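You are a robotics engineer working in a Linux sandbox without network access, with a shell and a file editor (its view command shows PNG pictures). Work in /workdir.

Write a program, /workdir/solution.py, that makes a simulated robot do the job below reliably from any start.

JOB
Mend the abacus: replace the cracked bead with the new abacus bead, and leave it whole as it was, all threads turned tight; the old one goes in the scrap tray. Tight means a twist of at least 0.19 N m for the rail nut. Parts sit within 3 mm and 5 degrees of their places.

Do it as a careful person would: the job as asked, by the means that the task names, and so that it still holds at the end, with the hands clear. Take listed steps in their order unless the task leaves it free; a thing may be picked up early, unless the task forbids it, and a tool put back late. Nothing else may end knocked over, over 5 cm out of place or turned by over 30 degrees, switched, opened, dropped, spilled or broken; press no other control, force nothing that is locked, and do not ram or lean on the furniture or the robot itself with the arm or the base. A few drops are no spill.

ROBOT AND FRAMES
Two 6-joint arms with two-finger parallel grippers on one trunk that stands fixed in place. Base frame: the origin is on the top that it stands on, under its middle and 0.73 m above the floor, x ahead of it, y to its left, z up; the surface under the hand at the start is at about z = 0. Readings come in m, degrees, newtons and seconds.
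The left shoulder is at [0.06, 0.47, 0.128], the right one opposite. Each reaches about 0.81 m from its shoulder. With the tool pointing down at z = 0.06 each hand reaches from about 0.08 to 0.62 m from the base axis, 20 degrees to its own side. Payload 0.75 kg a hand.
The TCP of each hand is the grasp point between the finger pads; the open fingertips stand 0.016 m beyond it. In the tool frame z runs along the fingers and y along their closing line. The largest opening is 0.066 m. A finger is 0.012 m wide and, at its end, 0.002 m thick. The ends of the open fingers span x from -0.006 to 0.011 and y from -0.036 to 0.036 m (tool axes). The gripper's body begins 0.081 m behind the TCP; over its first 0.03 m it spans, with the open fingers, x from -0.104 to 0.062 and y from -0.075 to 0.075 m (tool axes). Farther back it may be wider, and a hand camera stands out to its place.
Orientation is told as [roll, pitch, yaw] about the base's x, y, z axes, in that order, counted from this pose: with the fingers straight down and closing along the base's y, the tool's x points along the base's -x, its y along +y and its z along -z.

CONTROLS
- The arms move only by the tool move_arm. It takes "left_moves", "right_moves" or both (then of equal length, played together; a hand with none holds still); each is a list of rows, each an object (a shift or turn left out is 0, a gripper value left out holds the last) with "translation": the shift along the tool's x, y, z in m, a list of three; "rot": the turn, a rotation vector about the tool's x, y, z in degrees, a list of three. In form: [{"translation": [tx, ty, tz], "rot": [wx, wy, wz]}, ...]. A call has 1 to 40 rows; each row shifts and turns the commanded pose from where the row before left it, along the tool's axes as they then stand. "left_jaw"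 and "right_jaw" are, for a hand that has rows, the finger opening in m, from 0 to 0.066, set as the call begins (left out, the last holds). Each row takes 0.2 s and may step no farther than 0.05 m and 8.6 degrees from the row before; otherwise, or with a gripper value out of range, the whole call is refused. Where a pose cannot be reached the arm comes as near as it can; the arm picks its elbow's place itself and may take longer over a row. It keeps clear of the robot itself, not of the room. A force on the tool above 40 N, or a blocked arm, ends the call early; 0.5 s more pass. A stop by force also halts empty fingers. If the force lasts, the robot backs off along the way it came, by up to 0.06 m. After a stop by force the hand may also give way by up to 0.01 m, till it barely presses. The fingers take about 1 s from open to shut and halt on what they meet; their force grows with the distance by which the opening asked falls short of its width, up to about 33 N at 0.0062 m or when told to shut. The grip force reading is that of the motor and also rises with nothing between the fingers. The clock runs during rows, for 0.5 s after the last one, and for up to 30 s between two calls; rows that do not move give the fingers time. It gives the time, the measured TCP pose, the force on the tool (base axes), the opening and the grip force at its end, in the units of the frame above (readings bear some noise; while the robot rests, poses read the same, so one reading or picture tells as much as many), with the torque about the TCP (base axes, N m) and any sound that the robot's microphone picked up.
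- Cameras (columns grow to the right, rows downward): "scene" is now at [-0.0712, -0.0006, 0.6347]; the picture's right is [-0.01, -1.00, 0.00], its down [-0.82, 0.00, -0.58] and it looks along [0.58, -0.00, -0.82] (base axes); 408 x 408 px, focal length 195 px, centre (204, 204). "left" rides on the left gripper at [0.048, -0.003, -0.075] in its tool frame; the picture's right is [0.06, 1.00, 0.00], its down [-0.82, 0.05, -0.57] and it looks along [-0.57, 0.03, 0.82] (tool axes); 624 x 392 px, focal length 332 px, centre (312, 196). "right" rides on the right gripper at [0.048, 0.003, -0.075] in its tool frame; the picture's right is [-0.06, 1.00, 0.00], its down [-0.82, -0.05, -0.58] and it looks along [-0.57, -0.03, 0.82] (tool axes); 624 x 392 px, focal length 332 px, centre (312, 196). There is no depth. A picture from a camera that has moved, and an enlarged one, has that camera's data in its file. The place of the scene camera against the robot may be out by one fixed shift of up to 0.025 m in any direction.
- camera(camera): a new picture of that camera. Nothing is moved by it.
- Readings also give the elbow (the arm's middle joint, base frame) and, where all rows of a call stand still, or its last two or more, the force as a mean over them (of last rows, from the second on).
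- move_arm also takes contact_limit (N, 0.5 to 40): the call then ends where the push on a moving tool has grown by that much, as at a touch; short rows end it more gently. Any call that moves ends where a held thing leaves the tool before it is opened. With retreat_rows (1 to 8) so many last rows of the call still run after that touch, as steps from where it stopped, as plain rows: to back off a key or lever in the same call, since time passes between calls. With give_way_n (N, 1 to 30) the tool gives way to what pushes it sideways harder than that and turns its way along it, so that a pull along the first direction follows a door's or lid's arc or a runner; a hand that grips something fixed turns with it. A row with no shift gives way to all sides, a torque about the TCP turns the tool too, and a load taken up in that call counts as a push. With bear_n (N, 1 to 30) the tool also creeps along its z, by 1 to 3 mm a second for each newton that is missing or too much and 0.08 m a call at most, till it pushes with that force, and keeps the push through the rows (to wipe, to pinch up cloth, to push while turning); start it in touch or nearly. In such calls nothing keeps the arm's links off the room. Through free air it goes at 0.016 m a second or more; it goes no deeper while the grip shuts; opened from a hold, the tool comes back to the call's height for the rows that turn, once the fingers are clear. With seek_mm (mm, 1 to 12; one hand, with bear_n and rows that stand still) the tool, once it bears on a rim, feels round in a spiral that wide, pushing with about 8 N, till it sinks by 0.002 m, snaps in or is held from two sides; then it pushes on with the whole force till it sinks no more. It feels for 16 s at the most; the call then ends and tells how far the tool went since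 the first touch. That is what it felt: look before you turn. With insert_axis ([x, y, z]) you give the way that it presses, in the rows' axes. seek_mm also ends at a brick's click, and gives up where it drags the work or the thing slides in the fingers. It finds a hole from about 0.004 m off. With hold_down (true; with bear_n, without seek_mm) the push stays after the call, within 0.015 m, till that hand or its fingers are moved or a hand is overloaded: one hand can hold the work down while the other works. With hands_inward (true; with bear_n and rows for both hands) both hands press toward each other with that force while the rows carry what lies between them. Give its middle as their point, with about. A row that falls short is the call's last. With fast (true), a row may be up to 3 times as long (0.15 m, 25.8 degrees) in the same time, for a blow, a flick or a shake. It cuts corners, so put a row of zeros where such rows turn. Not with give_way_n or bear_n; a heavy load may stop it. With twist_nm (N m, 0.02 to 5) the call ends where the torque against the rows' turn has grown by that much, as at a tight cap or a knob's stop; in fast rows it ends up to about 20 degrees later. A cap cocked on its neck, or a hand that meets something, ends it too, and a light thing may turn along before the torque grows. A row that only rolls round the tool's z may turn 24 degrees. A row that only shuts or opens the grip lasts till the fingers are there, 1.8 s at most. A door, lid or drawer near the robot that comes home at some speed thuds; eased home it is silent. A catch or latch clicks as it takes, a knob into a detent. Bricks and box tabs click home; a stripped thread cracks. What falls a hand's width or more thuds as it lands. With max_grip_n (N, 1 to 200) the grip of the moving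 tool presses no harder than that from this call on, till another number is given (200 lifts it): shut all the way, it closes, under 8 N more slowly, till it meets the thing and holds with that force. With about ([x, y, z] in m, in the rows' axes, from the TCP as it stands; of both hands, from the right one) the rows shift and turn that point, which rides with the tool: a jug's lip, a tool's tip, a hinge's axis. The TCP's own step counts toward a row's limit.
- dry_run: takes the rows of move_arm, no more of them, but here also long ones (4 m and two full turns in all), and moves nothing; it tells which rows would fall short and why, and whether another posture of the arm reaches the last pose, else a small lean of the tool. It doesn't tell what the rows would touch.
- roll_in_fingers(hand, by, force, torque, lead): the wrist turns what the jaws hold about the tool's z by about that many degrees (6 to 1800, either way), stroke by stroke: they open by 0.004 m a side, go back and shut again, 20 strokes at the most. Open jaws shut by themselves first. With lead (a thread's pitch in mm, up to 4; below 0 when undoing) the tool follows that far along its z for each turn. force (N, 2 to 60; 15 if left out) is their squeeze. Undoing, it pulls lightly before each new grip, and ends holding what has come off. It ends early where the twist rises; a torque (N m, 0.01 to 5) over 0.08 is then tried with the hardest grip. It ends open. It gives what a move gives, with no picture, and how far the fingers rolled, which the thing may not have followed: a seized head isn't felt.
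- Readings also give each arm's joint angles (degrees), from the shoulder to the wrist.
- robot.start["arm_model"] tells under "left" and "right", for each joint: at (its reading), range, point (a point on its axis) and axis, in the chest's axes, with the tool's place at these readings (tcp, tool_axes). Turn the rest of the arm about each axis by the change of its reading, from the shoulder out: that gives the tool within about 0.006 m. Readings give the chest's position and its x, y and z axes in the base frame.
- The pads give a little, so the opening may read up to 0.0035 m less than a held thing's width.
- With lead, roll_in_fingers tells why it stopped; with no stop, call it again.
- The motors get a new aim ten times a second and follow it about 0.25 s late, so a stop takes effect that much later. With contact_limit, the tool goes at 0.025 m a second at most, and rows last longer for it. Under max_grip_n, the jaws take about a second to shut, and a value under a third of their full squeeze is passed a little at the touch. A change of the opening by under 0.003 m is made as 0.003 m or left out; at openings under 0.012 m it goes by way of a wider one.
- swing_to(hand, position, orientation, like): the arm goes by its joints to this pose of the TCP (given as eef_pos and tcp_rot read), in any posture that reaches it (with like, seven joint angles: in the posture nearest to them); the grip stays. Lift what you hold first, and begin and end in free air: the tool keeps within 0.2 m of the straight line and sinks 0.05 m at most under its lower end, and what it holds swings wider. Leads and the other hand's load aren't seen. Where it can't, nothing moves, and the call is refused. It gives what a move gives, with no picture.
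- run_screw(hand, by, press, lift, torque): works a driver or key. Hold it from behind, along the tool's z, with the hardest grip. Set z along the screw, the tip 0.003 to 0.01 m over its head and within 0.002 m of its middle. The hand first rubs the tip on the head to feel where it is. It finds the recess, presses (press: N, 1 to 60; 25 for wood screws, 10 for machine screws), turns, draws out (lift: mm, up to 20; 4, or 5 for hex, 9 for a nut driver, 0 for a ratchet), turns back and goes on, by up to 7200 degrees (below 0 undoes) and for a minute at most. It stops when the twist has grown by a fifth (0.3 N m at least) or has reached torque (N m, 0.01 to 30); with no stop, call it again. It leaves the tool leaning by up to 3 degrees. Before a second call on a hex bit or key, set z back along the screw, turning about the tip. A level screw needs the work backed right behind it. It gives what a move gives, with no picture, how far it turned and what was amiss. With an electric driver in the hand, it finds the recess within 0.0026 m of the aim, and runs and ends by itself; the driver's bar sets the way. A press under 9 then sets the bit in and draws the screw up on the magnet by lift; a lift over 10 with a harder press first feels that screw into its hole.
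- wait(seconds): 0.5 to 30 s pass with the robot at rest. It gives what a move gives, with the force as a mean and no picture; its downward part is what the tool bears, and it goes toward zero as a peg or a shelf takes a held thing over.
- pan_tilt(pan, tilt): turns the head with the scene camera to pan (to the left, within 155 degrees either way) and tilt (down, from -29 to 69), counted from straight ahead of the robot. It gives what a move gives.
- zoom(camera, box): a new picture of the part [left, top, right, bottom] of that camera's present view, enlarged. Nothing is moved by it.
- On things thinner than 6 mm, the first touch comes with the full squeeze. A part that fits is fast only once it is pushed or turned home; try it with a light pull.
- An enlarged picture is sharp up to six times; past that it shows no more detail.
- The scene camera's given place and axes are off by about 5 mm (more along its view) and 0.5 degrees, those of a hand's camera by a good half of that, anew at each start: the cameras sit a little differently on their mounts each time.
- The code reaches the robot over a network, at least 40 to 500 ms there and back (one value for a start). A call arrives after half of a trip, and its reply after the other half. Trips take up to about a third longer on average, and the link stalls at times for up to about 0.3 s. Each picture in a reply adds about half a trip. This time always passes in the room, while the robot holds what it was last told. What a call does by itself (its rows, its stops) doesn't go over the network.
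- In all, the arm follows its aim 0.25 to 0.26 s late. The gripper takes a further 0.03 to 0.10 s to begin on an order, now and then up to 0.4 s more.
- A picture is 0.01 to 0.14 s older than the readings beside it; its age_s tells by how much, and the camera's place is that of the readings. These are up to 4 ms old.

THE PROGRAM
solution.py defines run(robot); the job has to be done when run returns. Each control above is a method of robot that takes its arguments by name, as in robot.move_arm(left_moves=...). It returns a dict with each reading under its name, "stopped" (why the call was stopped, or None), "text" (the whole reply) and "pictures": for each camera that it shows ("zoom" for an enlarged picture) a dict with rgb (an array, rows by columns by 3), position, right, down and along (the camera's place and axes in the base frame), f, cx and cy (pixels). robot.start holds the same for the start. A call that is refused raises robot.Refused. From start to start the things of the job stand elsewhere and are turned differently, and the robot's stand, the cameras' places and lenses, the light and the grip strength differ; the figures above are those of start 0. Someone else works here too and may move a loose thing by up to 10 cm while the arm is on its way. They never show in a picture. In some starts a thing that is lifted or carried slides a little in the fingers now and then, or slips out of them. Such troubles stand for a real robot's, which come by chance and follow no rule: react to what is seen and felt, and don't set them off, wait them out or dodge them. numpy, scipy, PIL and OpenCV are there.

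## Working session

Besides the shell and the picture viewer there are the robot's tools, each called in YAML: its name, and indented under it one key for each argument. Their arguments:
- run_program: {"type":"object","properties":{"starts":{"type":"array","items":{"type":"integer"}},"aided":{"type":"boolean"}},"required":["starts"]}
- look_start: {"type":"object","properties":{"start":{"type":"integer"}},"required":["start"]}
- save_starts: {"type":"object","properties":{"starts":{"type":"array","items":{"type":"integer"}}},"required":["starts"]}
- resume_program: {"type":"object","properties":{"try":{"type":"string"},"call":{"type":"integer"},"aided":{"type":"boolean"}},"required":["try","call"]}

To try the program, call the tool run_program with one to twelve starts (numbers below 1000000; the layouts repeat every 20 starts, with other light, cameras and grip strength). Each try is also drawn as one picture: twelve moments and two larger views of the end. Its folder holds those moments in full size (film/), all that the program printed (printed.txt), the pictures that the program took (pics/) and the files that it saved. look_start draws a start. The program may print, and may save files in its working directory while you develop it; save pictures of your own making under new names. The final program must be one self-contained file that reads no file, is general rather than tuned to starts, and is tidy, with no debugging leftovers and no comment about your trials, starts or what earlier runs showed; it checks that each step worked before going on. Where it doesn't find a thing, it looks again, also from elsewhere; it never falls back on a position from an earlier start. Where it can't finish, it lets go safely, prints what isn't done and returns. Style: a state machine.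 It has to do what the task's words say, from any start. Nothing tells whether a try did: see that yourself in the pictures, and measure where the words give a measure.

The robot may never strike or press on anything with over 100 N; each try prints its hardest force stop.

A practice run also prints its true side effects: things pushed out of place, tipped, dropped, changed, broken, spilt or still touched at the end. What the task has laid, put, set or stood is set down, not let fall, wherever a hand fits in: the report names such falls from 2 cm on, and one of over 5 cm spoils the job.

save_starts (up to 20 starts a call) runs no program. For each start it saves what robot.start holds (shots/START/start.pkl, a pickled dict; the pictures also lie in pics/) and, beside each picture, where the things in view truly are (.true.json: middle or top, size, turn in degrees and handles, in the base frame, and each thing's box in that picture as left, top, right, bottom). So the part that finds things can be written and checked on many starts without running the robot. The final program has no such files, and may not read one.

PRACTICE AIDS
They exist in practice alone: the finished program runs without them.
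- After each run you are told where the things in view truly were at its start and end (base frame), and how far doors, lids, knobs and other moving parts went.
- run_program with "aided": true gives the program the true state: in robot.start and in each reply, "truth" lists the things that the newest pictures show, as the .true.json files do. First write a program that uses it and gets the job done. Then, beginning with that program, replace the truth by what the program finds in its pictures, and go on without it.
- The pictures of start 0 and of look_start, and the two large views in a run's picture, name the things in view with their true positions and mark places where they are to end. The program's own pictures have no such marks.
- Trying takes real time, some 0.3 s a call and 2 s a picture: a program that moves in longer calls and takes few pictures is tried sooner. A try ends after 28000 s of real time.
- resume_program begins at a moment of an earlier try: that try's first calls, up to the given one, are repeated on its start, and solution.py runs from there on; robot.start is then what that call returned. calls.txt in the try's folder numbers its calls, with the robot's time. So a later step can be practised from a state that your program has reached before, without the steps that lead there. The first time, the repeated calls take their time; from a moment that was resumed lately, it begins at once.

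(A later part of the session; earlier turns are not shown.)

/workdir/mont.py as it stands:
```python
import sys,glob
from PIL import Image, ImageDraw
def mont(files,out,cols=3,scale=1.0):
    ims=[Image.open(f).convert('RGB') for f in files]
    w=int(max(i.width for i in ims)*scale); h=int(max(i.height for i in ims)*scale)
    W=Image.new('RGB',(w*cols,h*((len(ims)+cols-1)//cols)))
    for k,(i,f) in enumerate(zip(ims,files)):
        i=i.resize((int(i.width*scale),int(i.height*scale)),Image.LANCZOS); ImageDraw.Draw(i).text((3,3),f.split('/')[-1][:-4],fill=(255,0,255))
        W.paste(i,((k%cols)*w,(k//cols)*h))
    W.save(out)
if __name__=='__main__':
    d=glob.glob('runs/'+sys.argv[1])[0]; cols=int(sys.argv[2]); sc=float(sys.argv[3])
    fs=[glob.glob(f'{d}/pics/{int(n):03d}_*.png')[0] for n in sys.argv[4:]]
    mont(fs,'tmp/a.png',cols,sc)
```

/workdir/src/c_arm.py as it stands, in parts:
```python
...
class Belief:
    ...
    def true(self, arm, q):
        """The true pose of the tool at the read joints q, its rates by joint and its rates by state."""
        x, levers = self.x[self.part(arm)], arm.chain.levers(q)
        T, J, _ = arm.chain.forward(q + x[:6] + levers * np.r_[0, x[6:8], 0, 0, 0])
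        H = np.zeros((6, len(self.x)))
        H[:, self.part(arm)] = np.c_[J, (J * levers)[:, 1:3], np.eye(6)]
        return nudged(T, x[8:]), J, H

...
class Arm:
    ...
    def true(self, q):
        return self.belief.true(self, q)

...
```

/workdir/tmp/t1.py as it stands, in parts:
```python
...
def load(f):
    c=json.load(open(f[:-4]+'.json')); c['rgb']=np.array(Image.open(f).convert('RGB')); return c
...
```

run_program:
  starts: [0,14,4]
  aided: true

```text
start 0: the program ran to its end; ended at 270 s after 141 calls; force stops 1, the hardest at 40 N; side effects: none; picture: runs/008_start0/film.png
truly, at the start (base frame, m): abacus bead middle [0.338, 0.168, 0.033], turned -90.0 degrees; abacus bead middle [0.338, 0.134, 0.033], turned -90.0 degrees; abacus bead middle [0.338, 0.1, 0.033], turned -90.0 degrees; abacus bead middle [0.338, 0.066, 0.033], turned -90.0 degrees; abacus bead middle [0.338, 0.032, 0.033], turned -90.0 degrees; abacus beam middle [0.338, 0.1, 0.059], turned -90.0 degrees; abacus bead middle [0.338, 0.168, 0.074], turned -90.0 degrees; abacus bead middle [0.338, 0.168, 0.091], turned -90.0 degrees; abacus bead middle [0.338, 0.168, 0.108], turned -90.0 degrees; abacus bead middle [0.338, 0.168, 0.125], turned -90.0 degrees; abacus bead middle [0.338, 0.134, 0.074], turned -90.0 degrees; abacus bead middle [0.338, 0.134, 0.091], turned -90.0 degrees; abacus bead middle [0.338, 0.134, 0.108], turned -90.0 degrees; abacus bead middle [0.338, 0.134, 0.125], turned -90.0 degrees; abacus bead middle [0.338, 0.1, 0.074], turned -90.0 degrees; abacus bead middle [0.196, -0.002, 0.009], turned 164.0 degrees
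truly, at the end (base frame, m): abacus bead middle [0.338, 0.169, 0.033], turned -90.0 degrees; abacus bead middle [0.338, 0.134, 0.033], turned -90.0 degrees; abacus bead middle [0.338, 0.1, 0.033], turned -90.0 degrees; abacus bead middle [0.339, 0.066, 0.033], turned -90.0 degrees; abacus bead middle [0.339, 0.032, 0.033], turned -90.0 degrees; abacus beam middle [0.338, 0.1, 0.059], turned -90.0 degrees; abacus bead middle [0.338, 0.168, 0.074], turned -90.0 degrees; abacus bead middle [0.338, 0.168, 0.091], turned -90.0 degrees; abacus bead middle [0.338, 0.168, 0.108], turned -90.0 degrees; abacus bead middle [0.338, 0.168, 0.125], turned -90.0 degrees; abacus bead middle [0.338, 0.134, 0.074], turned -90.0 degrees; abacus bead middle [0.338, 0.134, 0.091], turned -90.0 degrees; abacus bead middle [0.338, 0.134, 0.108], turned -90.0 degrees; abacus bead middle [0.338, 0.134, 0.125], turned -90.0 degrees; abacus bead middle [0.338, 0.101, 0.074], turned -90.0 degrees; abacus bead middle [0.196, -0.002, 0.009], turned 164.0 degrees
s in reach
every row is in reach
0 t 151.4 None turned 299 w 0.0229 M [0.13, 0.03, -0.03] [ 0.64 -1.26 -0.48] []
1 t 159.9 None turned 299 w 0.0229 M [-0.05, -0.03, -0.06] [ 1.94 -0.25 -0.73] []
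go None True 1.0s [ 0.79 -0.05 -2.72] [-0.66  0.65  0.36] [ 0.03  0.14 -0.15]
2 t 170.2 None turned 300 w 0.0232 M [0.14, -0.08, -0.05] [-0.12  2.86  0.89] []
3 t 178.5 None turned 299 w 0.0244 M [0.19, -0.06, -0.07] [-0.53  1.55  3.65] []
go None True 1.8s [-0.37 -0.27  2.71] [-0.48 -0.15  1.3 ] [-0.07  0.17  0.04]
4 t 189.8 None turned 300 w 0.0229 M [0.16, 0.04, -0.03] [ 0.51 -0.05  0.52] []
5 t 198.2 None turned 299 w 0.0229 M [0.09, -0.02, -0.07] [ 0.5  -0.14 -0.54] []
go None True 0.0s [ 0.42 -0.23 -1.34] [ 0.42 -0.23 -1.34] [-0.06  0.16  0.07]
6 t 207.4 None turned 299 w 0.0229 M [0.05, -0.04, -0.05] [-0.54  1.17 -0.73] []
7 t 216.0 None turned 299 w 0.0235 M [0.06, 0.0, 0.01] [0.8  2.97 1.65] []
  pull 5.462673984088368 [-3.6, 5.6, -3.3] None
  nut 0.89 74 [ -0.17 -95.72 174.46]
  pull2 9.596905639968261 [-4.6, 5.9, -3.7]
go None True 0.0s [0.11 1.74 0.44] [0.11 1.74 0.44] [ 0.11 -0.04 -0.19]
sight stud | 1.00 12 [-0.25  0.04  0.02] | 0.84 61 [-0.67  0.72  0.17] play [-0.06  0.   -0.39]
sight  | 1.00 64 [-0.06 -1.33 -1.4 ] | 0.84 138 [-0.43  0.47  0.6 ] play [-0.22  0.1   0.86]
go None True 0.0s [ 0.6   0.29 -0.61] [ 0.6   0.29 -0.61] [ 0.33 -0.02  0.21]
sight rail | 1.00 36 [ 0.04  0.09 -0.07] | 0.86 183 [-0.46  0.5  -0.05] play [-0.31  0.13  1.65]
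time_s: 241.9
left_eef_pos: [0.3341, 0.1025, 0.1701]
left_tcp_rot: [-3.0, -2.9, -86.3]
left_force: [2.1, -2.7, 1.0]
left_mean force: [1.5, -1.97, 0.5]
left_moment: [-0.13, 0.0, 0.01]
left_width: 0.0293
left_gripper_force: 33.0
left_joint angles: [51.5, 19.6, 0.0, 74.5, 4.1, 85.3, -35.2]
stops so far: 1, the hardest at 40 N
sight railgrip | 1.00 17 [ 0.33 -0.   -0.04] | 0.86 161 [0.18 0.16 0.09] play [-0.3   0.14  1.65]
lift 0.006 [-0.63  0.2   6.11] [-0.4, -0.3, -2.3] None 0.0293
lift 0.014 [-0.6   0.1  14.11] [-0.4, 0.2, -2.9] None 0.0293
lift 0.03 [-0.16  0.78 29.34] [-0.7, 0.4, -2.0] None 0.0293
lift 0.05 [-0.86  0.53 50.51] [-2.4, 4.5, -3.1] None 0.0293
go None True 0.0s [ 0.11  2.66 -0.22] [ 0.11  2.66 -0.22] [0.27 0.09 0.1 ]
sight open | 1.00 69 [ 0.17 -1.38 -1.2 ] | 0.63 154 [-0.08  0.85 -1.12] play [-0.1   0.17  1.77]
sight open | 0.99 83 [-1.71  0.85 -0.7 ] | 0.85 294 [ 0.05 -0.04  0.5 ] play [0.12 0.13 1.1 ]
sight open | 0.93 130 [-1.52 -0.25  0.35] | 0.93 221 [ 0.2  -0.15  0.26] play [0.23 0.18 1.36]

start 14: the program ran to its end; ended at 289 s after 153 calls; force stops 5, the hardest at 51 N; side effects: soroban frame tipped; soroban frame was pushed out of place; picture: runs/008_start14/film.png
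truly, at the start (base frame, m): abacus beam middle [0.188, 0.1, 0.059], turned -90.0 degrees; abacus bead middle [0.188, 0.168, 0.074], turned -90.0 degrees; abacus bead middle [0.188, 0.168, 0.091], turned -90.0 degrees; abacus bead middle [0.188, 0.168, 0.108], turned -90.0 degrees; abacus bead middle [0.188, 0.168, 0.125], turned -90.0 degrees; abacus bead middle [0.188, 0.134, 0.108], turned -90.0 degrees; abacus bead middle [0.188, 0.134, 0.125], turned -90.0 degrees; abacus bead middle [0.099, -0.097, 0.009], turned 170.0 degrees; abacus bead middle [0.188, 0.1, 0.108], turned -90.0 degrees; abacus bead middle [0.188, 0.1, 0.125], turned -90.0 degrees; abacus bead middle [0.188, 0.066, 0.108], turned -90.0 degrees; abacus bead middle [0.188, 0.066, 0.125], turned -90.0 degrees; abacus bead middle [0.188, 0.032, 0.125], turned -90.0 degrees; abacus rail middle [0.188, 0.1, 0.156], turned -90.0 degrees; rail nut middle [0.188, 0.196, 0.17], turned -90.0 degrees; rail nut middle [0.188, 0.004, 0.17], turned -90.0 degrees
truly, at the end (base frame, m): abacus bead middle [0.249, 0.165, 0.022], turned 98.0 degrees; abacus bead middle [0.256, 0.131, 0.021], turned -91.0 degrees; abacus bead middle [0.256, 0.097, 0.021], turned -98.0 degrees; abacus bead middle [0.255, 0.063, 0.022], turned -97.0 degrees; abacus bead middle [0.255, 0.029, 0.022], turned -88.0 degrees; abacus beam middle [0.272, 0.097, 0.02], turned -90.0 degrees; abacus bead middle [0.298, 0.165, 0.019], turned -92.0 degrees; abacus bead middle [0.315, 0.165, 0.018], turned -92.0 degrees; abacus bead middle [0.333, 0.166, 0.016], turned -91.0 degrees; abacus bead middle [0.351, 0.166, 0.015], turned -98.0 degrees; abacus bead middle [0.299, 0.131, 0.019], turned -89.0 degrees; abacus bead middle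 [0.316, 0.131, 0.018], turned -89.0 degrees; abacus bead middle [0.333, 0.131, 0.017], turned -88.0 degrees; abacus bead middle [0.351, 0.132, 0.016], turned -85.0 degrees; abacus bead middle [0.288, 0.097, 0.019], turned -89.0 degrees; abacus bead middle [0.099, -0.097, 0.009], turned 170.0 degrees
 1.41] []
go None True 0.0s [ 1.29  0.18 -0.09] [ 1.29  0.18 -0.09] [ 0.06  0.28 -0.11]
4 t 174.4 None turned 299 w 0.0 M [0.0, -0.04, -0.04] [1.1  1.58 2.46] []
5 t 183.5 None turned 299 w 0.0 M [0.02, 0.03, -0.04] [-0.01  0.57  3.5 ] []
go None True 0.0s [-0.41 -0.02 -0.3 ] [-0.41 -0.02 -0.3 ] [-0.16 -0.07  0.17]
6 t 193.1 None turned 300 w 0.0 M [-0.06, -0.02, 0.05] [ 1.9   0.9  -1.81] []
7 t 202.1 None turned 299 w 0.0 M [-0.03, 0.02, -0.03] [ 2.4   0.8  -1.78] []
  pull 0.0907793561252257 [-1.0, 2.2, -1.6] None
  nut 0.05 1 [ -0.82 -94.64 170.12]
go None True 0.9s [ 2.   -0.08 -0.16] [-0.51 -0.29 -0.26] [ 0.13  0.07 -0.53]
8 t 214.9 None turned 299 w 0.0 M [-0.07, 0.0, -0.03] [-0.91  0.2   1.28] []
  pull 0.2837463425565401 [0.4, -0.6, 0.2] None
  nut 0.04 1 [ -0.64 -95.35 170.92]
9 t 226.1 None turned 299 w 0.0 M [-0.05, -0.02, -0.01] [ 0.09 -1.89  6.43] []
  pull 3.8911260851793026 [-0.1, 3.3, -1.1] None
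  nut 0.00 0 [  0.   -96.   175.19]
  pull2 10.077257229996556 [-0.2, 1.6, -2.1]
go None False 1.1s [ -3.97   0.69 -17.16] [ -4.57   1.08 -18.06] [ 1.28  0.67 -0.53]
sight stud all 0.33 34 | 0.73 22 [ 0.94 -0.24 -2.18] | 0.14 11 [-1.16 -0.62  4.21] play [-0.   -0.02 -0.  ]
sight  all 0.08 16 | 0.60 39 [ 0.33 -0.81 -1.08] | 0.09 14 [-0.73  1.1  -1.58] play [-0.01 -0.02  0.  ]
go None True 4.3s [-0.03  1.26 -0.48] [ 0.34 -0.75  0.44] [-0.3  -0.11 -0.22]
sight rail | 1.00 35 [ 0.17  0.05 -0.09] | 0.04 9 [ 0.31 -1.12 -1.51] play [-0.01 -0.02  0.  ]
time_s: 256.8
left_eef_pos: [0.1856, 0.1036, 0.1669]
left_tcp_rot: [-1.2, 0.3, -89.2]
left_force: [0.8, -2.4, -0.1]
left_mean force: [1.07, -2.85, 0.16]
left_moment: [0.0, -0.03, 0.01]
left_width: 0.0
left_gripper_force: 23.0
left_joint angles: [70.5, 6.8, 0.0, 93.3, 1.1, 80.7, -18.8]
stops so far: 4, the hardest at 50 N
sight railgrip | 1.00 20 [-0.06 -0.    0.02] | 0.06 5 [ 0.94 -0.13 -0.6 ] play [-0.01 -0.02  0.  ]
lift 0.006 [-0.8   0.21  5.74] [-0.3, 0.6, -1.6] None 0.0
lift 0.014 [-0.78 -0.51 12.64] [1.3, -0.4, -1.1] None 0.0
lift 0.03 [-1.82 -0.36 28.32] [-0.3, 0.3, -1.8] None 0.0
lift 0.05 [-1.46 -1.32 48.51] [-0.2, -0.3, -1.1] None 0.0
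go None False 1.0s [ -3.89   0.39 -17.57] [ -5.48   1.01 -18.09] [1.01 1.57 0.04]
sight open | 0.61 44 [ 0.39 -1.05  0.05] | 0.08 19 [-0.05 -1.71 -0.46] play [-0.   -0.02  0.  ]
sight open | 0.94 79 [-2.16  1.44 -1.05] | 0.10 34 [-0.01 -0.32  1.43] play [-0.   -0.02 -0.  ]
sight open | 0.98 133 [-2.44  0.02  0.31] | 0.19 39 [ 0.23  0.28 -2.92] play [-0.   -0.02 -0.  ]

start 4: the program ran to its end; ended at 262 s after 130 calls; force stops 0; side effects: none; picture: runs/008_start4/film.png
truly, at the start (base frame, m): abacus bead middle [0.288, 0.068, 0.033], turned -90.0 degrees; abacus bead middle [0.288, 0.034, 0.033], turned -90.0 degrees; abacus beam middle [0.288, 0.0, 0.059], turned -90.0 degrees; abacus bead middle [0.288, 0.068, 0.074], turned -90.0 degrees; abacus bead middle [0.288, 0.068, 0.091], turned -90.0 degrees; abacus bead middle [0.288, 0.068, 0.108], turned -90.0 degrees; abacus bead middle [0.288, 0.068, 0.125], turned -90.0 degrees; abacus bead middle [0.288, 0.034, 0.074], turned -90.0 degrees; abacus bead middle [0.288, 0.034, 0.091], turned -90.0 degrees; abacus bead middle [0.288, 0.034, 0.108], turned -90.0 degrees; abacus bead middle [0.288, 0.034, 0.125], turned -90.0 degrees; abacus bead middle [0.288, 0.0, 0.074], turned -90.0 degrees; abacus bead middle [0.13, -0.023, 0.009], turned -77.0 degrees; abacus bead middle [0.288, 0.0, 0.108], turned -90.0 degrees; abacus bead middle [0.288, 0.0, 0.125], turned -90.0 degrees; abacus bead middle [0.288, -0.034, 0.074], turned -90.0 degrees
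truly, at the end (base frame, m): abacus bead middle [0.287, 0.068, 0.033], turned -90.0 degrees; abacus bead middle [0.287, 0.034, 0.033], turned -90.0 degrees; abacus bead middle [0.287, 0.0, 0.033], turned -90.0 degrees; abacus bead middle [0.287, -0.034, 0.033], turned -90.0 degrees; abacus bead middle [0.287, -0.068, 0.033], turned -90.0 degrees; abacus beam middle [0.288, 0.0, 0.059], turned -90.0 degrees; abacus bead middle [0.288, 0.068, 0.074], turned -90.0 degrees; abacus bead middle [0.288, 0.068, 0.091], turned -90.0 degrees; abacus bead middle [0.288, 0.068, 0.108], turned -90.0 degrees; abacus bead middle [0.288, 0.068, 0.125], turned -90.0 degrees; abacus bead middle [0.288, 0.034, 0.074], turned -90.0 degrees; abacus bead middle [0.288, 0.034, 0.091], turned -90.0 degrees; abacus bead middle [0.288, 0.034, 0.108], turned -90.0 degrees; abacus bead middle [0.288, 0.034, 0.125], turned -90.0 degrees; abacus bead middle [0.288, 0.0, 0.074], turned -90.0 degrees; abacus bead middle [0.13, -0.023, 0.009], turned -77.0 degrees
7]
every row is in reach
every row is in reach
0 t 132.3 None turned -298 w 0.0243 M [0.26, 0.05, -0.03] [ 1.22  0.91 -1.49] []
1 t 140.9 None turned -299 w 0.0227 M [0.06, 0.04, -0.05] [ 0.71  0.11 -1.85] []
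go None True 1.0s [ 0.52  0.4  -2.68] [-0.29 -0.19  1.39] [ 0.2  -0.13  0.04]
2 t 151.2 None turned -299 w 0.0235 M [-0.02, 0.15, -0.03] [-2.09  0.01  1.12] []
3 t 159.6 None turned -298 w 0.0243 M [0.17, 0.15, -0.06] [-2.79 -0.09  2.04] []
go None True 0.0s [ 0.32  0.31 -1.71] [ 0.32  0.31 -1.71] [-0.18  0.28  0.24]
4 t 169.0 None turned -299 w 0.0227 M [0.21, 0.11, -0.04] [ 1.92  0.21 -1.67] []
5 t 177.6 None turned -298 w 0.024 M [0.24, 0.05, -0.08] [ 1.92  0.61 -1.33] []
go None True 0.0s [ 0.1  -1.19 -1.09] [ 0.1  -1.19 -1.09] [-0.1  -0.12  0.12]
6 t 187.1 None turned -299 w 0.0232 M [0.02, 0.0, -0.07] [-1.3  -1.69 -0.75] []
7 t 195.8 None turned -299 w 0.023 M [0.0, 0.02, -0.05] [-1.89 -0.49 -0.63] []
  pull 5.0995420746607065 [-1.8, -2.4, -1.8] None
  nut 0.98 83 [  0.37 -96.11 174.95]
  pull2 10.11286722288965 [0.0, -0.4, -1.3]
go None True 0.0s [-1.65 -1.66 -0.82] [-1.65 -1.66 -0.82] [-0.05  0.51 -0.23]
sight stud | 0.94 81 [-0.92  0.72 -0.05] | 0.88 163 [-1.37  0.64  1.06] play [-0.3   0.14  0.06]
sight  | 0.98 62 [-0.47 -0.6  -0.43] | 0.91 139 [-0.89  0.7  -0.35] play [-0.57  0.33 -0.03]
go None True 2.7s [ 0.61  1.14 -0.36] [-0.3   0.53 -1.24] [0.41 0.24 0.01]
sight rail | 1.00 34 [ 0.1  -0.16  0.1 ] | 0.89 192 [-0.32  0.32 -0.12] play [-0.63  0.35  0.18]
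time_s: 230.8
left_eef_pos: [0.2852, 0.004, 0.1708]
left_tcp_rot: [-3.4, -2.3, -88.3]
left_force: [0.2, -1.9, -0.8]
left_mean force: [0.34, -1.01, -0.33]
left_moment: [0.06, 0.01, 0.0]
left_width: 0.0294
left_gripper_force: 32.9
left_joint angles: [62.7, 33.8, 0.0, 51.3, 4.0, 94.4, -25.5]
sight railgrip | 1.00 16 [-0.1  -0.08  0.06] | 0.89 174 [-0.14 -0.13  0.11] play [-0.65  0.32  0.15]
lift 0.006 [ 0.51 -0.08  9.29] [-2.4, 5.6, -3.1] None 0.0294
lift 0.014 [ 1.03  0.31 16.22] [-2.2, 4.6, -2.4] None 0.0294
lift 0.03 [ 0.08  0.9  31.01] [-2.1, 5.6, -3.0] None 0.0294
lift 0.05 [ 0.59  0.94 49.57] [-0.9, 3.1, -1.3] None 0.0294
go None True 1.9s [ 2.    3.66 -0.69] [ 0.23 -0.26  0.14] [-0.24 -0.22  0.07]
sight open | 0.97 71 [ 0.03 -0.93 -0.28] | 0.62 155 [ 0.11  0.77 -1.71] play [-0.48  0.28 -0.43]
sight open | 1.00 75 [-1.5   0.77 -0.82] | 0.77 275 [ 0.42  0.06 -0.06] play [-0.28  0.21 -1.57]
sight open | 1.00 131 [-1.06 -0.28  0.38] | 0.85 187 [ 0.6   0.08 -0.29] play [-0.23  0.14 -1.99]
```

```bash
cd /workdir; python3 - <<'E'
import json,glob,numpy as np
for s in range(20):
    T={}
    for f in glob.glob(f'/workdir/shots/{s}/pics/*.true.json'):
        for t in json.load(open(f))['things']:
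            n=t['name']; c=t.get('centre') or t.get('top')
            if n=='abacus bead' and c[2]>.02: continue
            T[n]=(c[:2],t.get('yaw'))
    print(s,[(n[-7:],*t) for n,t in T.items() if n in('abacus bead',) or 'abacus' not in n and 'nut' not in n and 'crack' not in n or 'leaf' in n])
E
```

```text
0 [('us bead', [0.196, -0.002], 164.0)]
1 [('us bead', [0.197, 0.057], 133.0)]
2 [('us bead', [0.141, 0.07], -133.0)]
3 [('us bead', [0.264, 0.007], 92.0), ('n scrap', [0.255, -0.092], 166.0), ('leaflet', [0.51, 0.445], -84.0), ('ish tin', [0.538, -0.37], -90.0)]
4 [('us bead', [0.13, -0.023], -77.0)]
5 [('us bead', [0.248, 0.188], -62.0)]
6 [('n scrap', [0.274, -0.142], -155.0), ('leaflet', [0.499, 0.278], -98.0), ('ap tray', [0.274, -0.142], -155.0)]
7 [('us bead', [0.434, -0.113], -146.0)]
8 [('us bead', [0.305, -0.063], -145.0), ('n scrap', [0.126, -0.12], 146.0), ('ap tray', [0.126, -0.12], 146.0), ('leaflet', [0.483, 0.392], -86.0)]
9 [('us bead', [0.37, -0.146], 126.0)]
10 [('us bead', [0.451, -0.003], -61.0)]
11 [('us bead', [0.192, 0.119], -20.0)]
12 [('us bead', [0.14, -0.198], -6.0), ('n scrap', [0.302, -0.162], -74.0), ('ap tray', [0.302, -0.162], -74.0), ('leaflet', [0.546, 0.211], -87.0)]
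13 [('us bead', [0.265, -0.086], -96.0), ('n scrap', [0.367, -0.186], -96.0), ('leaflet', [0.487, 0.451], -80.0), ('ap tray', [0.367, -0.186], -96.0)]
14 [('us bead', [0.099, -0.097], 170.0)]
15 [('us bead', [0.39, -0.055], 89.0)]
16 [('us bead', [0.231, -0.055], 132.0)]
17 [('us bead', [0.195, 0.01], -167.0)]
18 [('us bead', [0.444, 0.142], -141.0)]
19 [('us bead', [0.234, 0.095], -43.0)]
```

```bash
cd /workdir; head -42 runs/008_start14/printed.txt | cut -c1-200; echo; head -40 runs/008_start0/printed.txt | cut -c1-200; echo;  grep -n -B1 -A3 "pull " runs/008_start4/printed.txt | head -20
```

```text
sight  all 0.91 324 | 0.97 93 [-3.15 -0.67  0.  ] | 0.89 234 [0.6  0.09 0.11] play [ 0.04 -0.   -0.16]
sight  all 0.91 432 | 0.98 91 [-0.19  1.16 -1.04] | 0.89 337 [ 0.35 -0.3  -0.24] play [ 0.04 -0.05 -0.29]
side 1 left lean 0.0
sight  | 1.00 45 [ 0.06  1.38 -0.77] | 0.89 101 [0.04 0.08 0.45] play [ 0.02 -0.09 -0.19]
go None False 1.2s [-16.6  -13.09 -11.45] [-13.89  -8.2  -12.26] [ 0.96  2.15 -1.74]
sight  | 0.98 43 [ 0.21  1.27 -0.37] | 0.86 95 [-1.8  -0.47  0.09] play [-0.04 -0.18  0.03]
go None False 1.0s [-14.41  -7.81 -12.24] [-14.41  -7.78 -12.77] [ 0.8   2.2  -1.93]
every row is in reach
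every row is in reach
0 t 25.8 None turned 299 w 0.0 M [0.02, 0.01, -0.01] [-13.1   -7.54 -12.05] []
1 t 34.8 None turned 299 w 0.0 M [-0.02, -0.05, -0.01] [-12.6   -7.24 -11.01] []
go None False 1.2s [ -9.39  -5.24 -10.28] [ -9.89  -5.32 -10.6 ] [ 0.96  1.71 -0.98]
2 t 45.8 None turned 299 w 0.0 M [0.04, 0.01, -0.04] [-8.59 -4.03 -9.76] []
3 t 54.5 None turned 299 w 0.0 M [0.06, -0.02, -0.02] [-8.99 -4.23 -9.13] []
go None True 4.1s [-4.99 -3.51 -8.3 ] [ 0.74 -1.01  0.76] [ 0.2   0.05 -0.08]
4 t 67.9 None turned 299 w 0.0239 M [0.05, -0.01, -0.05] [-1.17 -1.93 -0.5 ] []
5 t 76.1 None turned 298 w 0.0227 M [0.07, -0.09, -0.06] [-1.06  1.09 -1.51] []
go None True 0.9s [3.14 1.81 1.45] [ 0.13  0.1  -0.57] [ 0.   -0.05  0.11]
6 t 86.0 None turned 299 w 0.0243 M [0.08, 0.23, -0.04] [-0.78 -0.31 -1.05] []
7 t 94.4 None turned 299 w 0.0227 M [0.05, 0.06, -0.06] [-0.37  1.51 -1.94] []
  pull 3.686801489995506 [-1.0, -1.6, -8.6] None
  nut 0.95 73 [ -0.01  95.97 170.65]
  pull2 7.192076014613802 [0.5, -1.8, -8.9]
travel stopped stopped in row 18 (left hand): the held thing left the tool; the commanded pose is now the measured one
go None True 1.8s [-0.1  -1.76  2.  ] [-0.24  0.7  -0.06] [-0.28 -0.65 -0.15]
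sight stud | 0.60 56 [ 0.87  1.23 -0.5 ] | 0.08 16 [-0.2  -0.64 -1.43] play [-0.02 -0.09 -0.01]
side -1 left lean 0.0
sight  all 0.19 30 | 1.00 21 [-1.07 -0.31 -3.05] | 0.20 35 [-1.01 -0.19 -2.46] play [-0.02 -0.09 -0.01]
go None True 0.8s [ 1.26 -0.97  1.43] [-0.64 -0.36  0.99] [ 0.5   0.66 -0.27]
sight  all 0.20 32 | 1.00 17 [ 0.7   0.22 -0.32] | 0.07 12 [ 0.31  1.15 -1.78] play [-0.02 -0.09 -0.01]
go None True 2.5s [ 0.45 -1.47 -0.77] [-0.05 -0.36 -0.47] [-0.05 -0.01  0.1 ]
every row is in reach
every row is in reach
0 t 134.1 None turned 298 w 0.0 M [0.03, -0.06, -0.05] [ 0.19 -0.24  0.46] []
1 t 143.2 None turned 299 w 0.0 M [0.0, -0.01, -0.03] [-0.21 -0.54  3.6 ] []
go None True 2.5s [-0.6   1.38 -0.25] [ 0.19 -1.23  0.75] [-0.01  0.36 -0.1 ]
2 t 155.3 None turned 300 w 0.0 M [0.02, -0.02, -0.02] [ 0.79 -0.83  1.37] []
3 t 164.6 None turned 299 w 0.0 M [0.0, -0.02, -0.02] [ 1.39 -1.43  1.41] []
go None True 0.0s [ 1.29  0.18 -0.09] [ 1.29  0.18 -0.09] [ 0.06  0.28 -0.11]
4 t 174.4 None turned 299 w 0.0 M [0.0, -0.04, -0.04] [1.1  1.58 2.46] []
5 t 183.5 None turned 299 w 0.0 M [0.02, 0.03, -0.04] [-0.01  0.57  3.5 ] []
go None True 0.0s [-0.41 -0.02 -0.3 ] [-0.41 -0.02 -0.3 ] [-0.16 -0.07  0.17]

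sight  all 0.91 351 | 0.88 58 [-3.83 -0.59 -0.81] | 0.92 291 [0.06 0.97 0.38] play [-0.07  0.03 -0.22]
sight  | 0.97 121 [-0.58  2.44 -0.83] | 0.88 299 [0.97 0.12 0.17] play [-0.04 -0.03 -0.44]
side 1 left lean 0.0
sight  | 1.00 57 [-1.96  1.69 -2.02] | 0.92 196 [ 0.4  -0.24  0.1 ] play [-0.01 -0.1  -0.58]
go None True 2.7s [-0.11  0.78 -2.7 ] [-0.65 -0.01 -0.59] [0.01 0.62 0.29]
sight  | 0.97 59 [-1.54  1.3  -1.62] | 0.76 170 [ 0.53 -0.44  0.04] play [ 0.02 -0.2  -0.71]
go None True 0.8s [ 0.39  0.25 -3.03] [-0.9   0.27 -1.36] [-0.11 -0.01 -0.15]
every row is in reach
every row is in reach
0 t 26.8 None turned 299 w 0.0229 M [0.06, -0.03, -0.09] [-0.96  1.12  0.22] []
1 t 35.2 None turned 299 w 0.0223 M [0.02, 0.04, -0.07] [-0.59  4.36  1.24] []
go None True 0.0s [-0.32 -1.3  -1.62] [-0.32 -1.3  -1.62] [0.27 0.2  0.16]
2 t 44.5 None turned 299 w 0.0226 M [0.07, -0.02, -0.06] [ 0.91 -1.37 -1.79] []
3 t 53.3 None turned 299 w 0.0241 M [0.03, 0.0, -0.08] [ 1.31 -1.58 -1.63] []
go None True 0.0s [ 1.14 -0.69 -0.89] [ 1.14 -0.69 -0.89] [0.06 0.15 0.34]
4 t 63.1 None turned 299 w 0.0244 M [0.09, 0.16, -0.04] [-0.92 -1.54 -0.78] []
5 t 71.5 None turned 299 w 0.0226 M [0.09, 0.09, -0.05] [-0.59  0.71 -0.91] []
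go None True 0.9s [ 0.07 -1.01  2.01] [ 0.86 -0.74  0.05] [-0.08 -0.43  0.08]
6 t 81.8 None turned 299 w 0.0241 M [-0.01, 0.07, -0.03] [-0.05 -1.34 -0.24] []
7 t 90.3 None turned 299 w 0.0241 M [0.05, 0.03, -0.03] [ 0.25 -0.53 -0.29] []
  pull 2.8038804987350616 [0.3, 0.9, -1.9] None
  nut 0.89 74 [ -0.05  95.77 172.48]
go None True 0.0s [ 0.12 -0.12 -1.34] [ 0.12 -0.12 -1.34] [0.27 0.22 0.09]
8 t 101.9 None turned 300 w 0.0229 M [0.02, -0.01, -0.01] [ 0.92  0.27 -0.09] []
  pull 2.495047030463826 [-0.3, 0.6, -2.7] None
  nut 0.96 79 [ -0.51  96.24 171.32]
9 t 112.7 None turned 299 w 0.0244 M [0.0, -0.04, 0.05] [ 1.24 -1.28 -0.95] []
  pull 6.89583841749436 [0.2, -0.3, -1.5] None
  nut 0.87 74 [ -1.41  96.42 177.41]
  pull2 11.426173134900186 [-2.5, 2.3, -1.8]
go None True 1.8s [-1.08  0.79 -3.9 ] [-1.27  1.62 -0.35] [0.49 0.06 0.2 ]
sight stud | 1.00 92 [ 0.28  1.7  -1.06] | 0.83 152 [ 0.81 -0.56  0.27] play [ 0.13 -0.51 -0.31]
side -1 left lean 3.7500000000000244
sight  all 0.88 140 | 0.85 11 [-1.12 -0.04 -0.89] | 0.88 127 [-0.79  0.23 -0.22] play [ 0.08 -0.34 -0.91]
go None True 1.8s [ 0.92  0.14 -3.12] [-0.54  0.82  0.76] [0.08 0.46 0.06]
sight  | 1.00 19 [-1.98 -0.42 -1.46] | 0.87 156 [-0.17  0.05 -0.05] play [ 0.09 -0.33 -0.89]
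go None True 1.7s [ 1.01 -0.37  2.96] [-0.66  0.67 -0.69] [0.26 0.51 0.28]
every row is in reach
every row is in reach
0 t 151.4 None turned 299 w 0.0229 M [0.13, 0.03, -0.03] [ 0.64 -1.26 -0.48] []

20-7 t 85.6 None turned 299 w 0.0243 M [0.02, 0.03, -0.04] [ 0.46 -1.46  2.3 ] []
21:  pull 5.651532159549721 [-0.4, 1.9, -2.7] None
22-  nut 0.93 84 [ -1.25  95.18 174.73]
23-  pull2 8.804178238777578 [-0.8, 0.4, -2.4]
24-go None True 0.0s [-1.31  0.31  0.21] [-1.31  0.31  0.21] [0.26 0.11 0.05]
--
45-7 t 195.8 None turned -299 w 0.023 M [0.0, 0.02, -0.05] [-1.89 -0.49 -0.63] []
46:  pull 5.0995420746607065 [-1.8, -2.4, -1.8] None
47-  nut 0.98 83 [  0.37 -96.11 174.95]
48-  pull2 10.11286722288965 [0.0, -0.4, -1.3]
49-go None True 0.0s [-1.65 -1.66 -0.82] [-1.65 -1.66 -0.82] [-0.05  0.51 -0.23]
```

View /workdir/runs/008_start14/film.png

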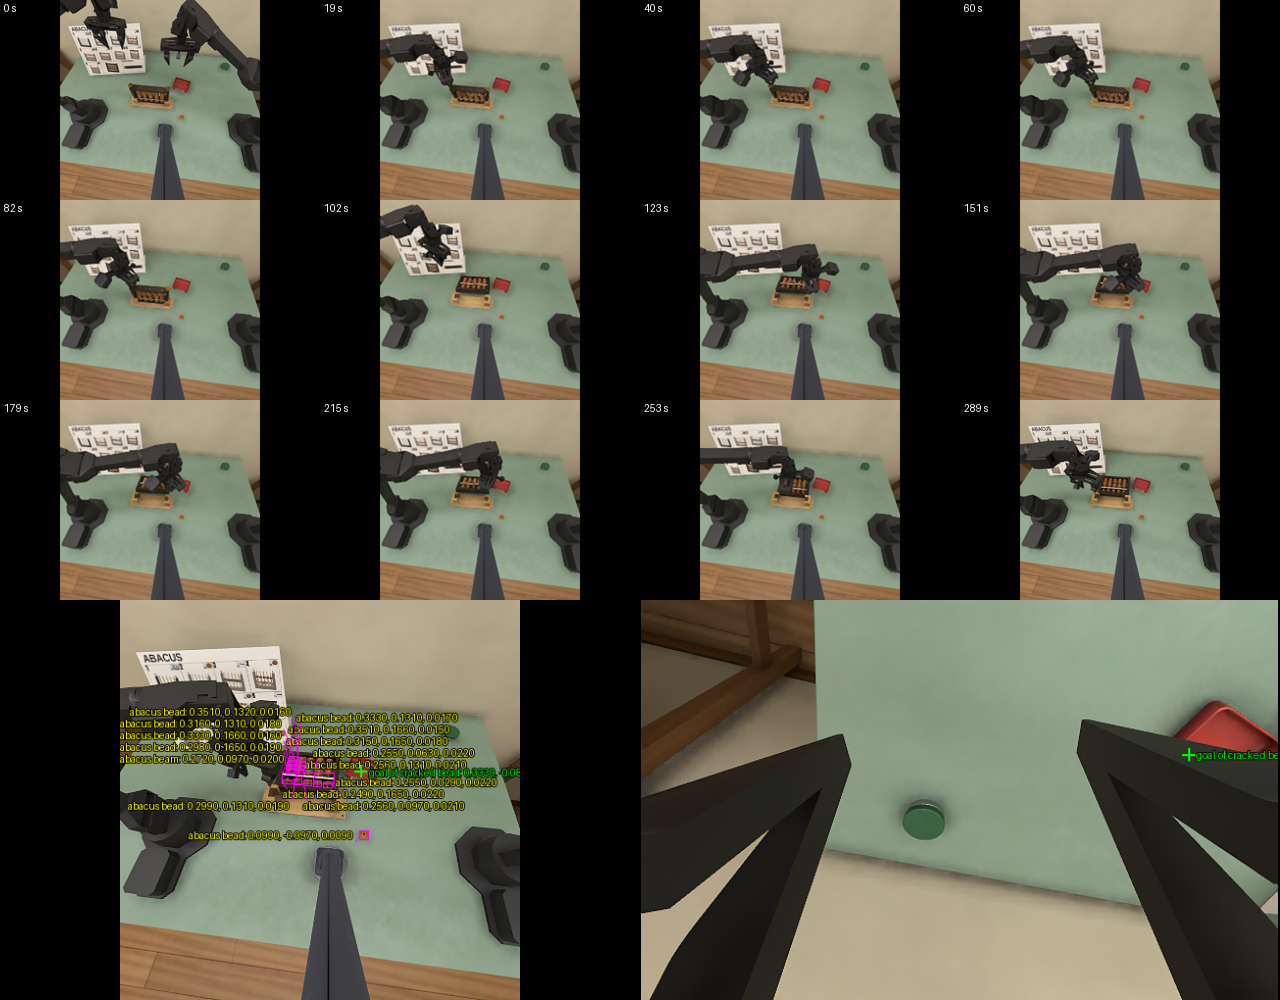

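```bash
cd /workdir; head -30 runs/008_start14/calls.txt | cut -c1-250; ls runs/008_start14/pics | grep png | head -12 | tr '\n' ' '; ls runs/008_start0/pics | grep png | tr '\n' ' '; grep -v "move_arm$\|camera$" runs/008_start0/calls.txt | cut -c1-250;  grep -v "move_arm$\|camera$" runs/008_start14/calls.txt | cut -c1-250
```

```text
1 4.5 s move_arm
2 7.3 s move_arm
3 7.4 s camera
4 11.3 s move_arm
5 11.4 s camera
6 14.0 s move_arm
7 14.2 s camera
8 15.8 s move_arm
9 17.0 s move_arm
10 17.1 s camera
11 18.1 s move_arm
12 19.1 s move_arm
13 19.2 s dry_run
14 19.4 s dry_run
15 21.4 s move_arm
16 25.8 s move_arm
17 30.2 s move_arm
18 34.8 s move_arm
19 39.1 s move_arm
20 40.0 s move_arm
21 41.2 s move_arm
22 45.8 s move_arm
23 50.1 s move_arm
24 54.5 s move_arm
25 58.7 s move_arm
26 59.5 s move_arm
27 60.3 s move_arm
28 61.2 s move_arm
29 62.0 s move_arm
30 62.8 s move_arm
000_left.png 000_right.png 000_scene.png 004_left.png 006_left.png 009_left.png 012_left.png 056_left.png 058_left.png 060_left.png 063_left.png 068_left.png 000_left.png 000_right.png 000_scene.png 004_left.png 006_left.png 009_left.png 014_left.png 051_left.png 059_left.png 065_left.png 068_left.png 070_left.png 073_left.png 077_left.png 079_left.png 082_left.png 083_zoom.png 085_left.png 090_left.png 125_left.png 127_left.png 130_left.png 132_left.png 134_left.png 137_left.png 139_left.png 140_zoom.png 142_left.png 144_left.png 146_left.png 149_left.png 151_left.png 153_left.png 155_left.png 157_left.png 159_left.png 162_left.png 164_left.png 165_zoom.png 167_left.png 168_zoom.png 170_left.png 171_zoom.png 15 20.1 s dry_run
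16 20.3 s dry_run
64 134.4 s zoom
74 144.8 s dry_run
75 144.9 s dry_run
112 235.6 s zoom
135 262.3 s zoom
138 266.6 s zoom
141 270.0 s zoom
13 19.2 s dry_run
14 19.4 s dry_run
57 117.5 s zoom
67 127.6 s dry_run
68 127.7 s dry_run
118 246.1 s zoom
147 281.6 s zoom
150 285.9 s zoom
153 289.1 s zoom
```

```bash
cd /workdir; python3 mont.py 008_start14 2 1.0 6 9 12 56; cp tmp/a.png tmp/b.png; python3 mont.py 008_start0 3 1.0 68 70 73 77 83 130 137 139 140
```

```text
(no output)
```

View /workdir/tmp/b.png

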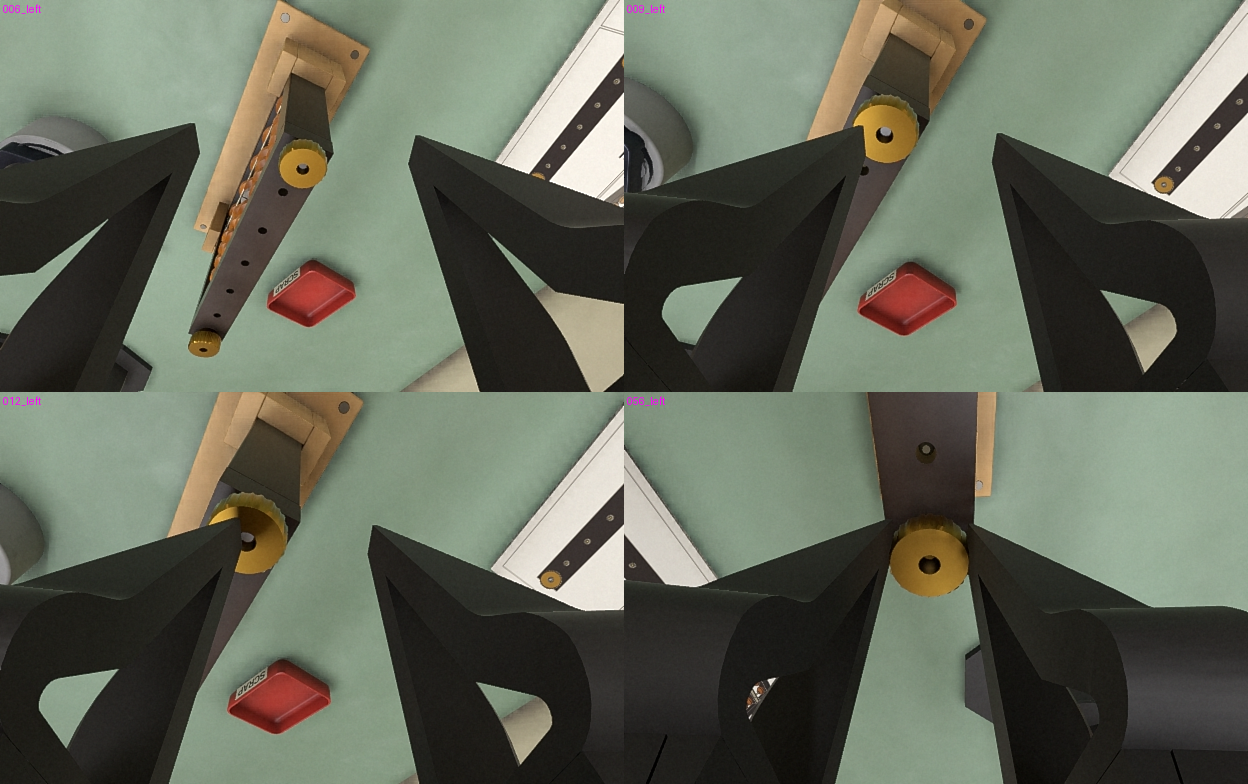

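View /workdir/tmp/a.png

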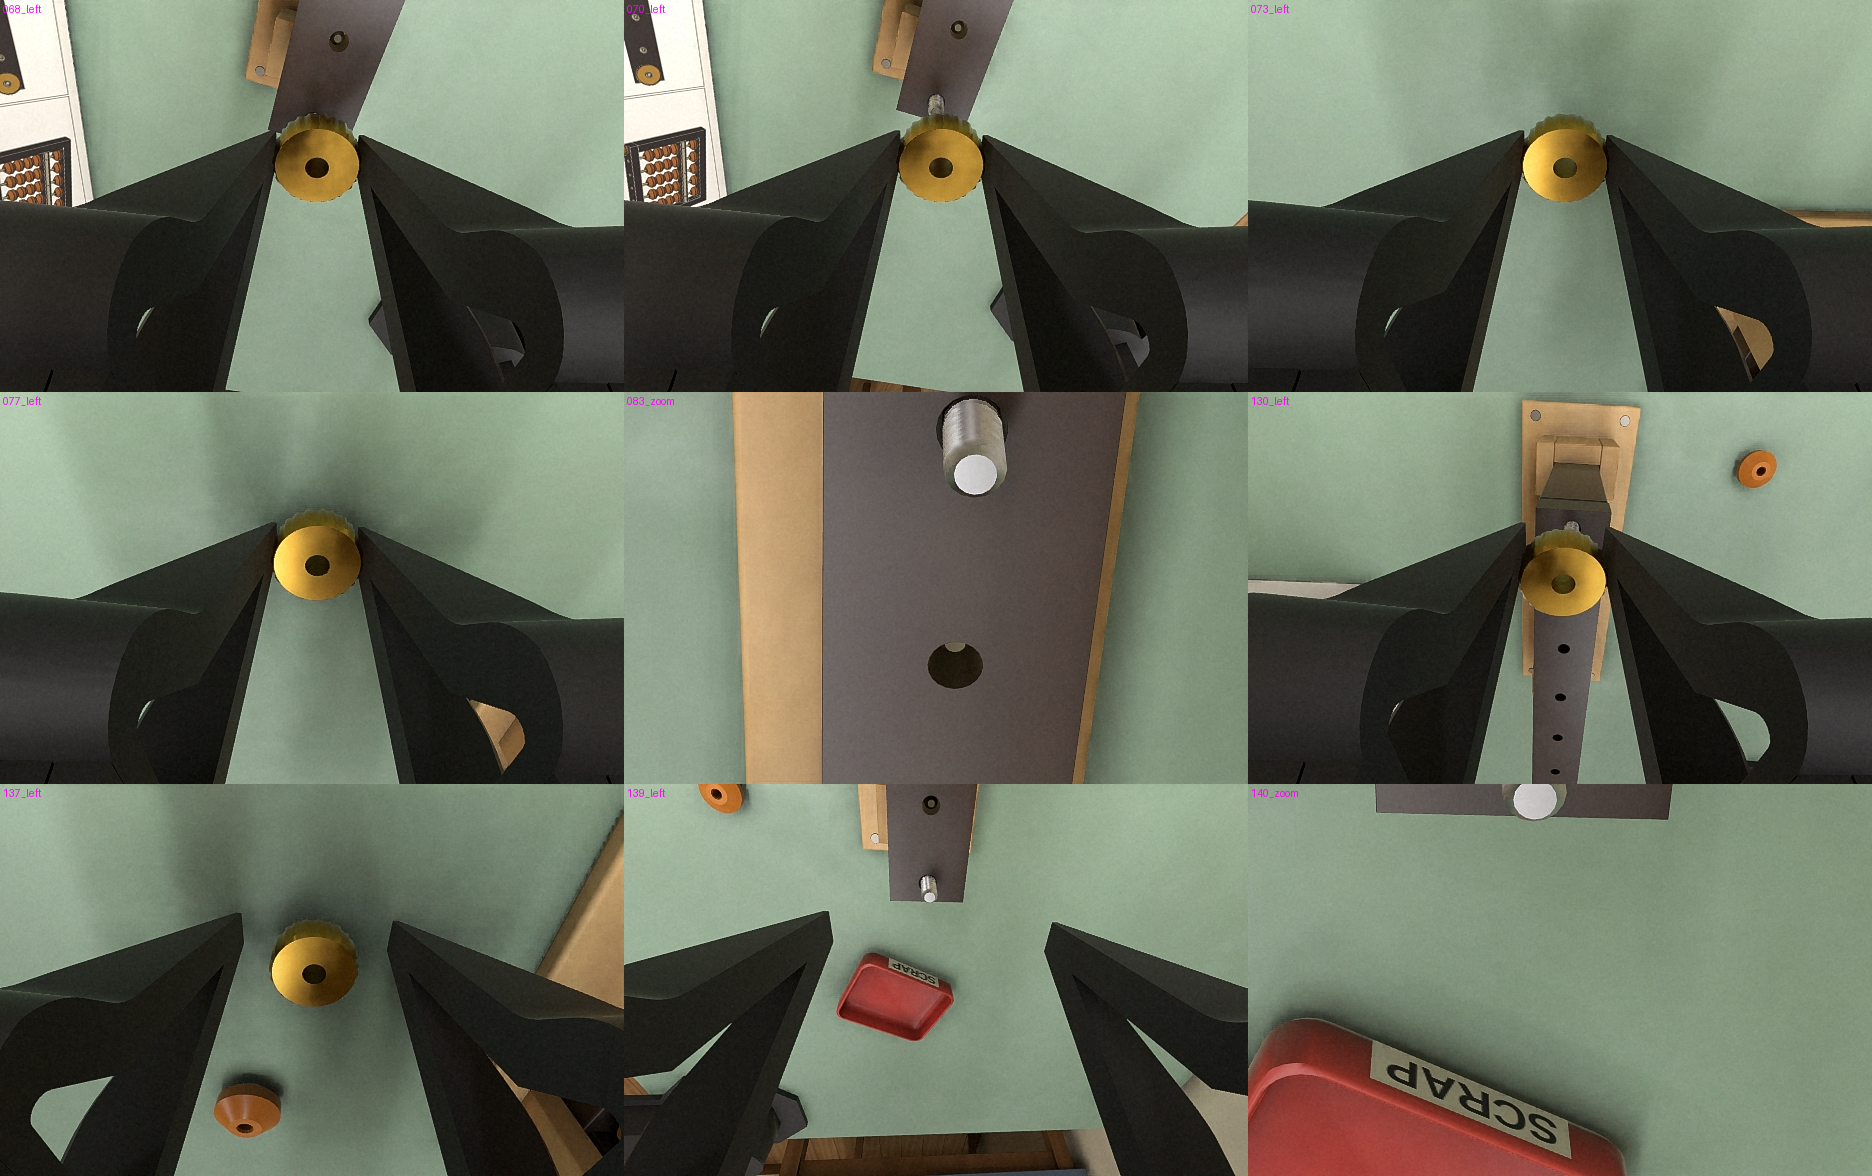

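```bash
cd /workdir
python3 mont.py 008_start0 3 1.0 146 151 155 159 164 165 167 168 171
```

```text
(no output)
```

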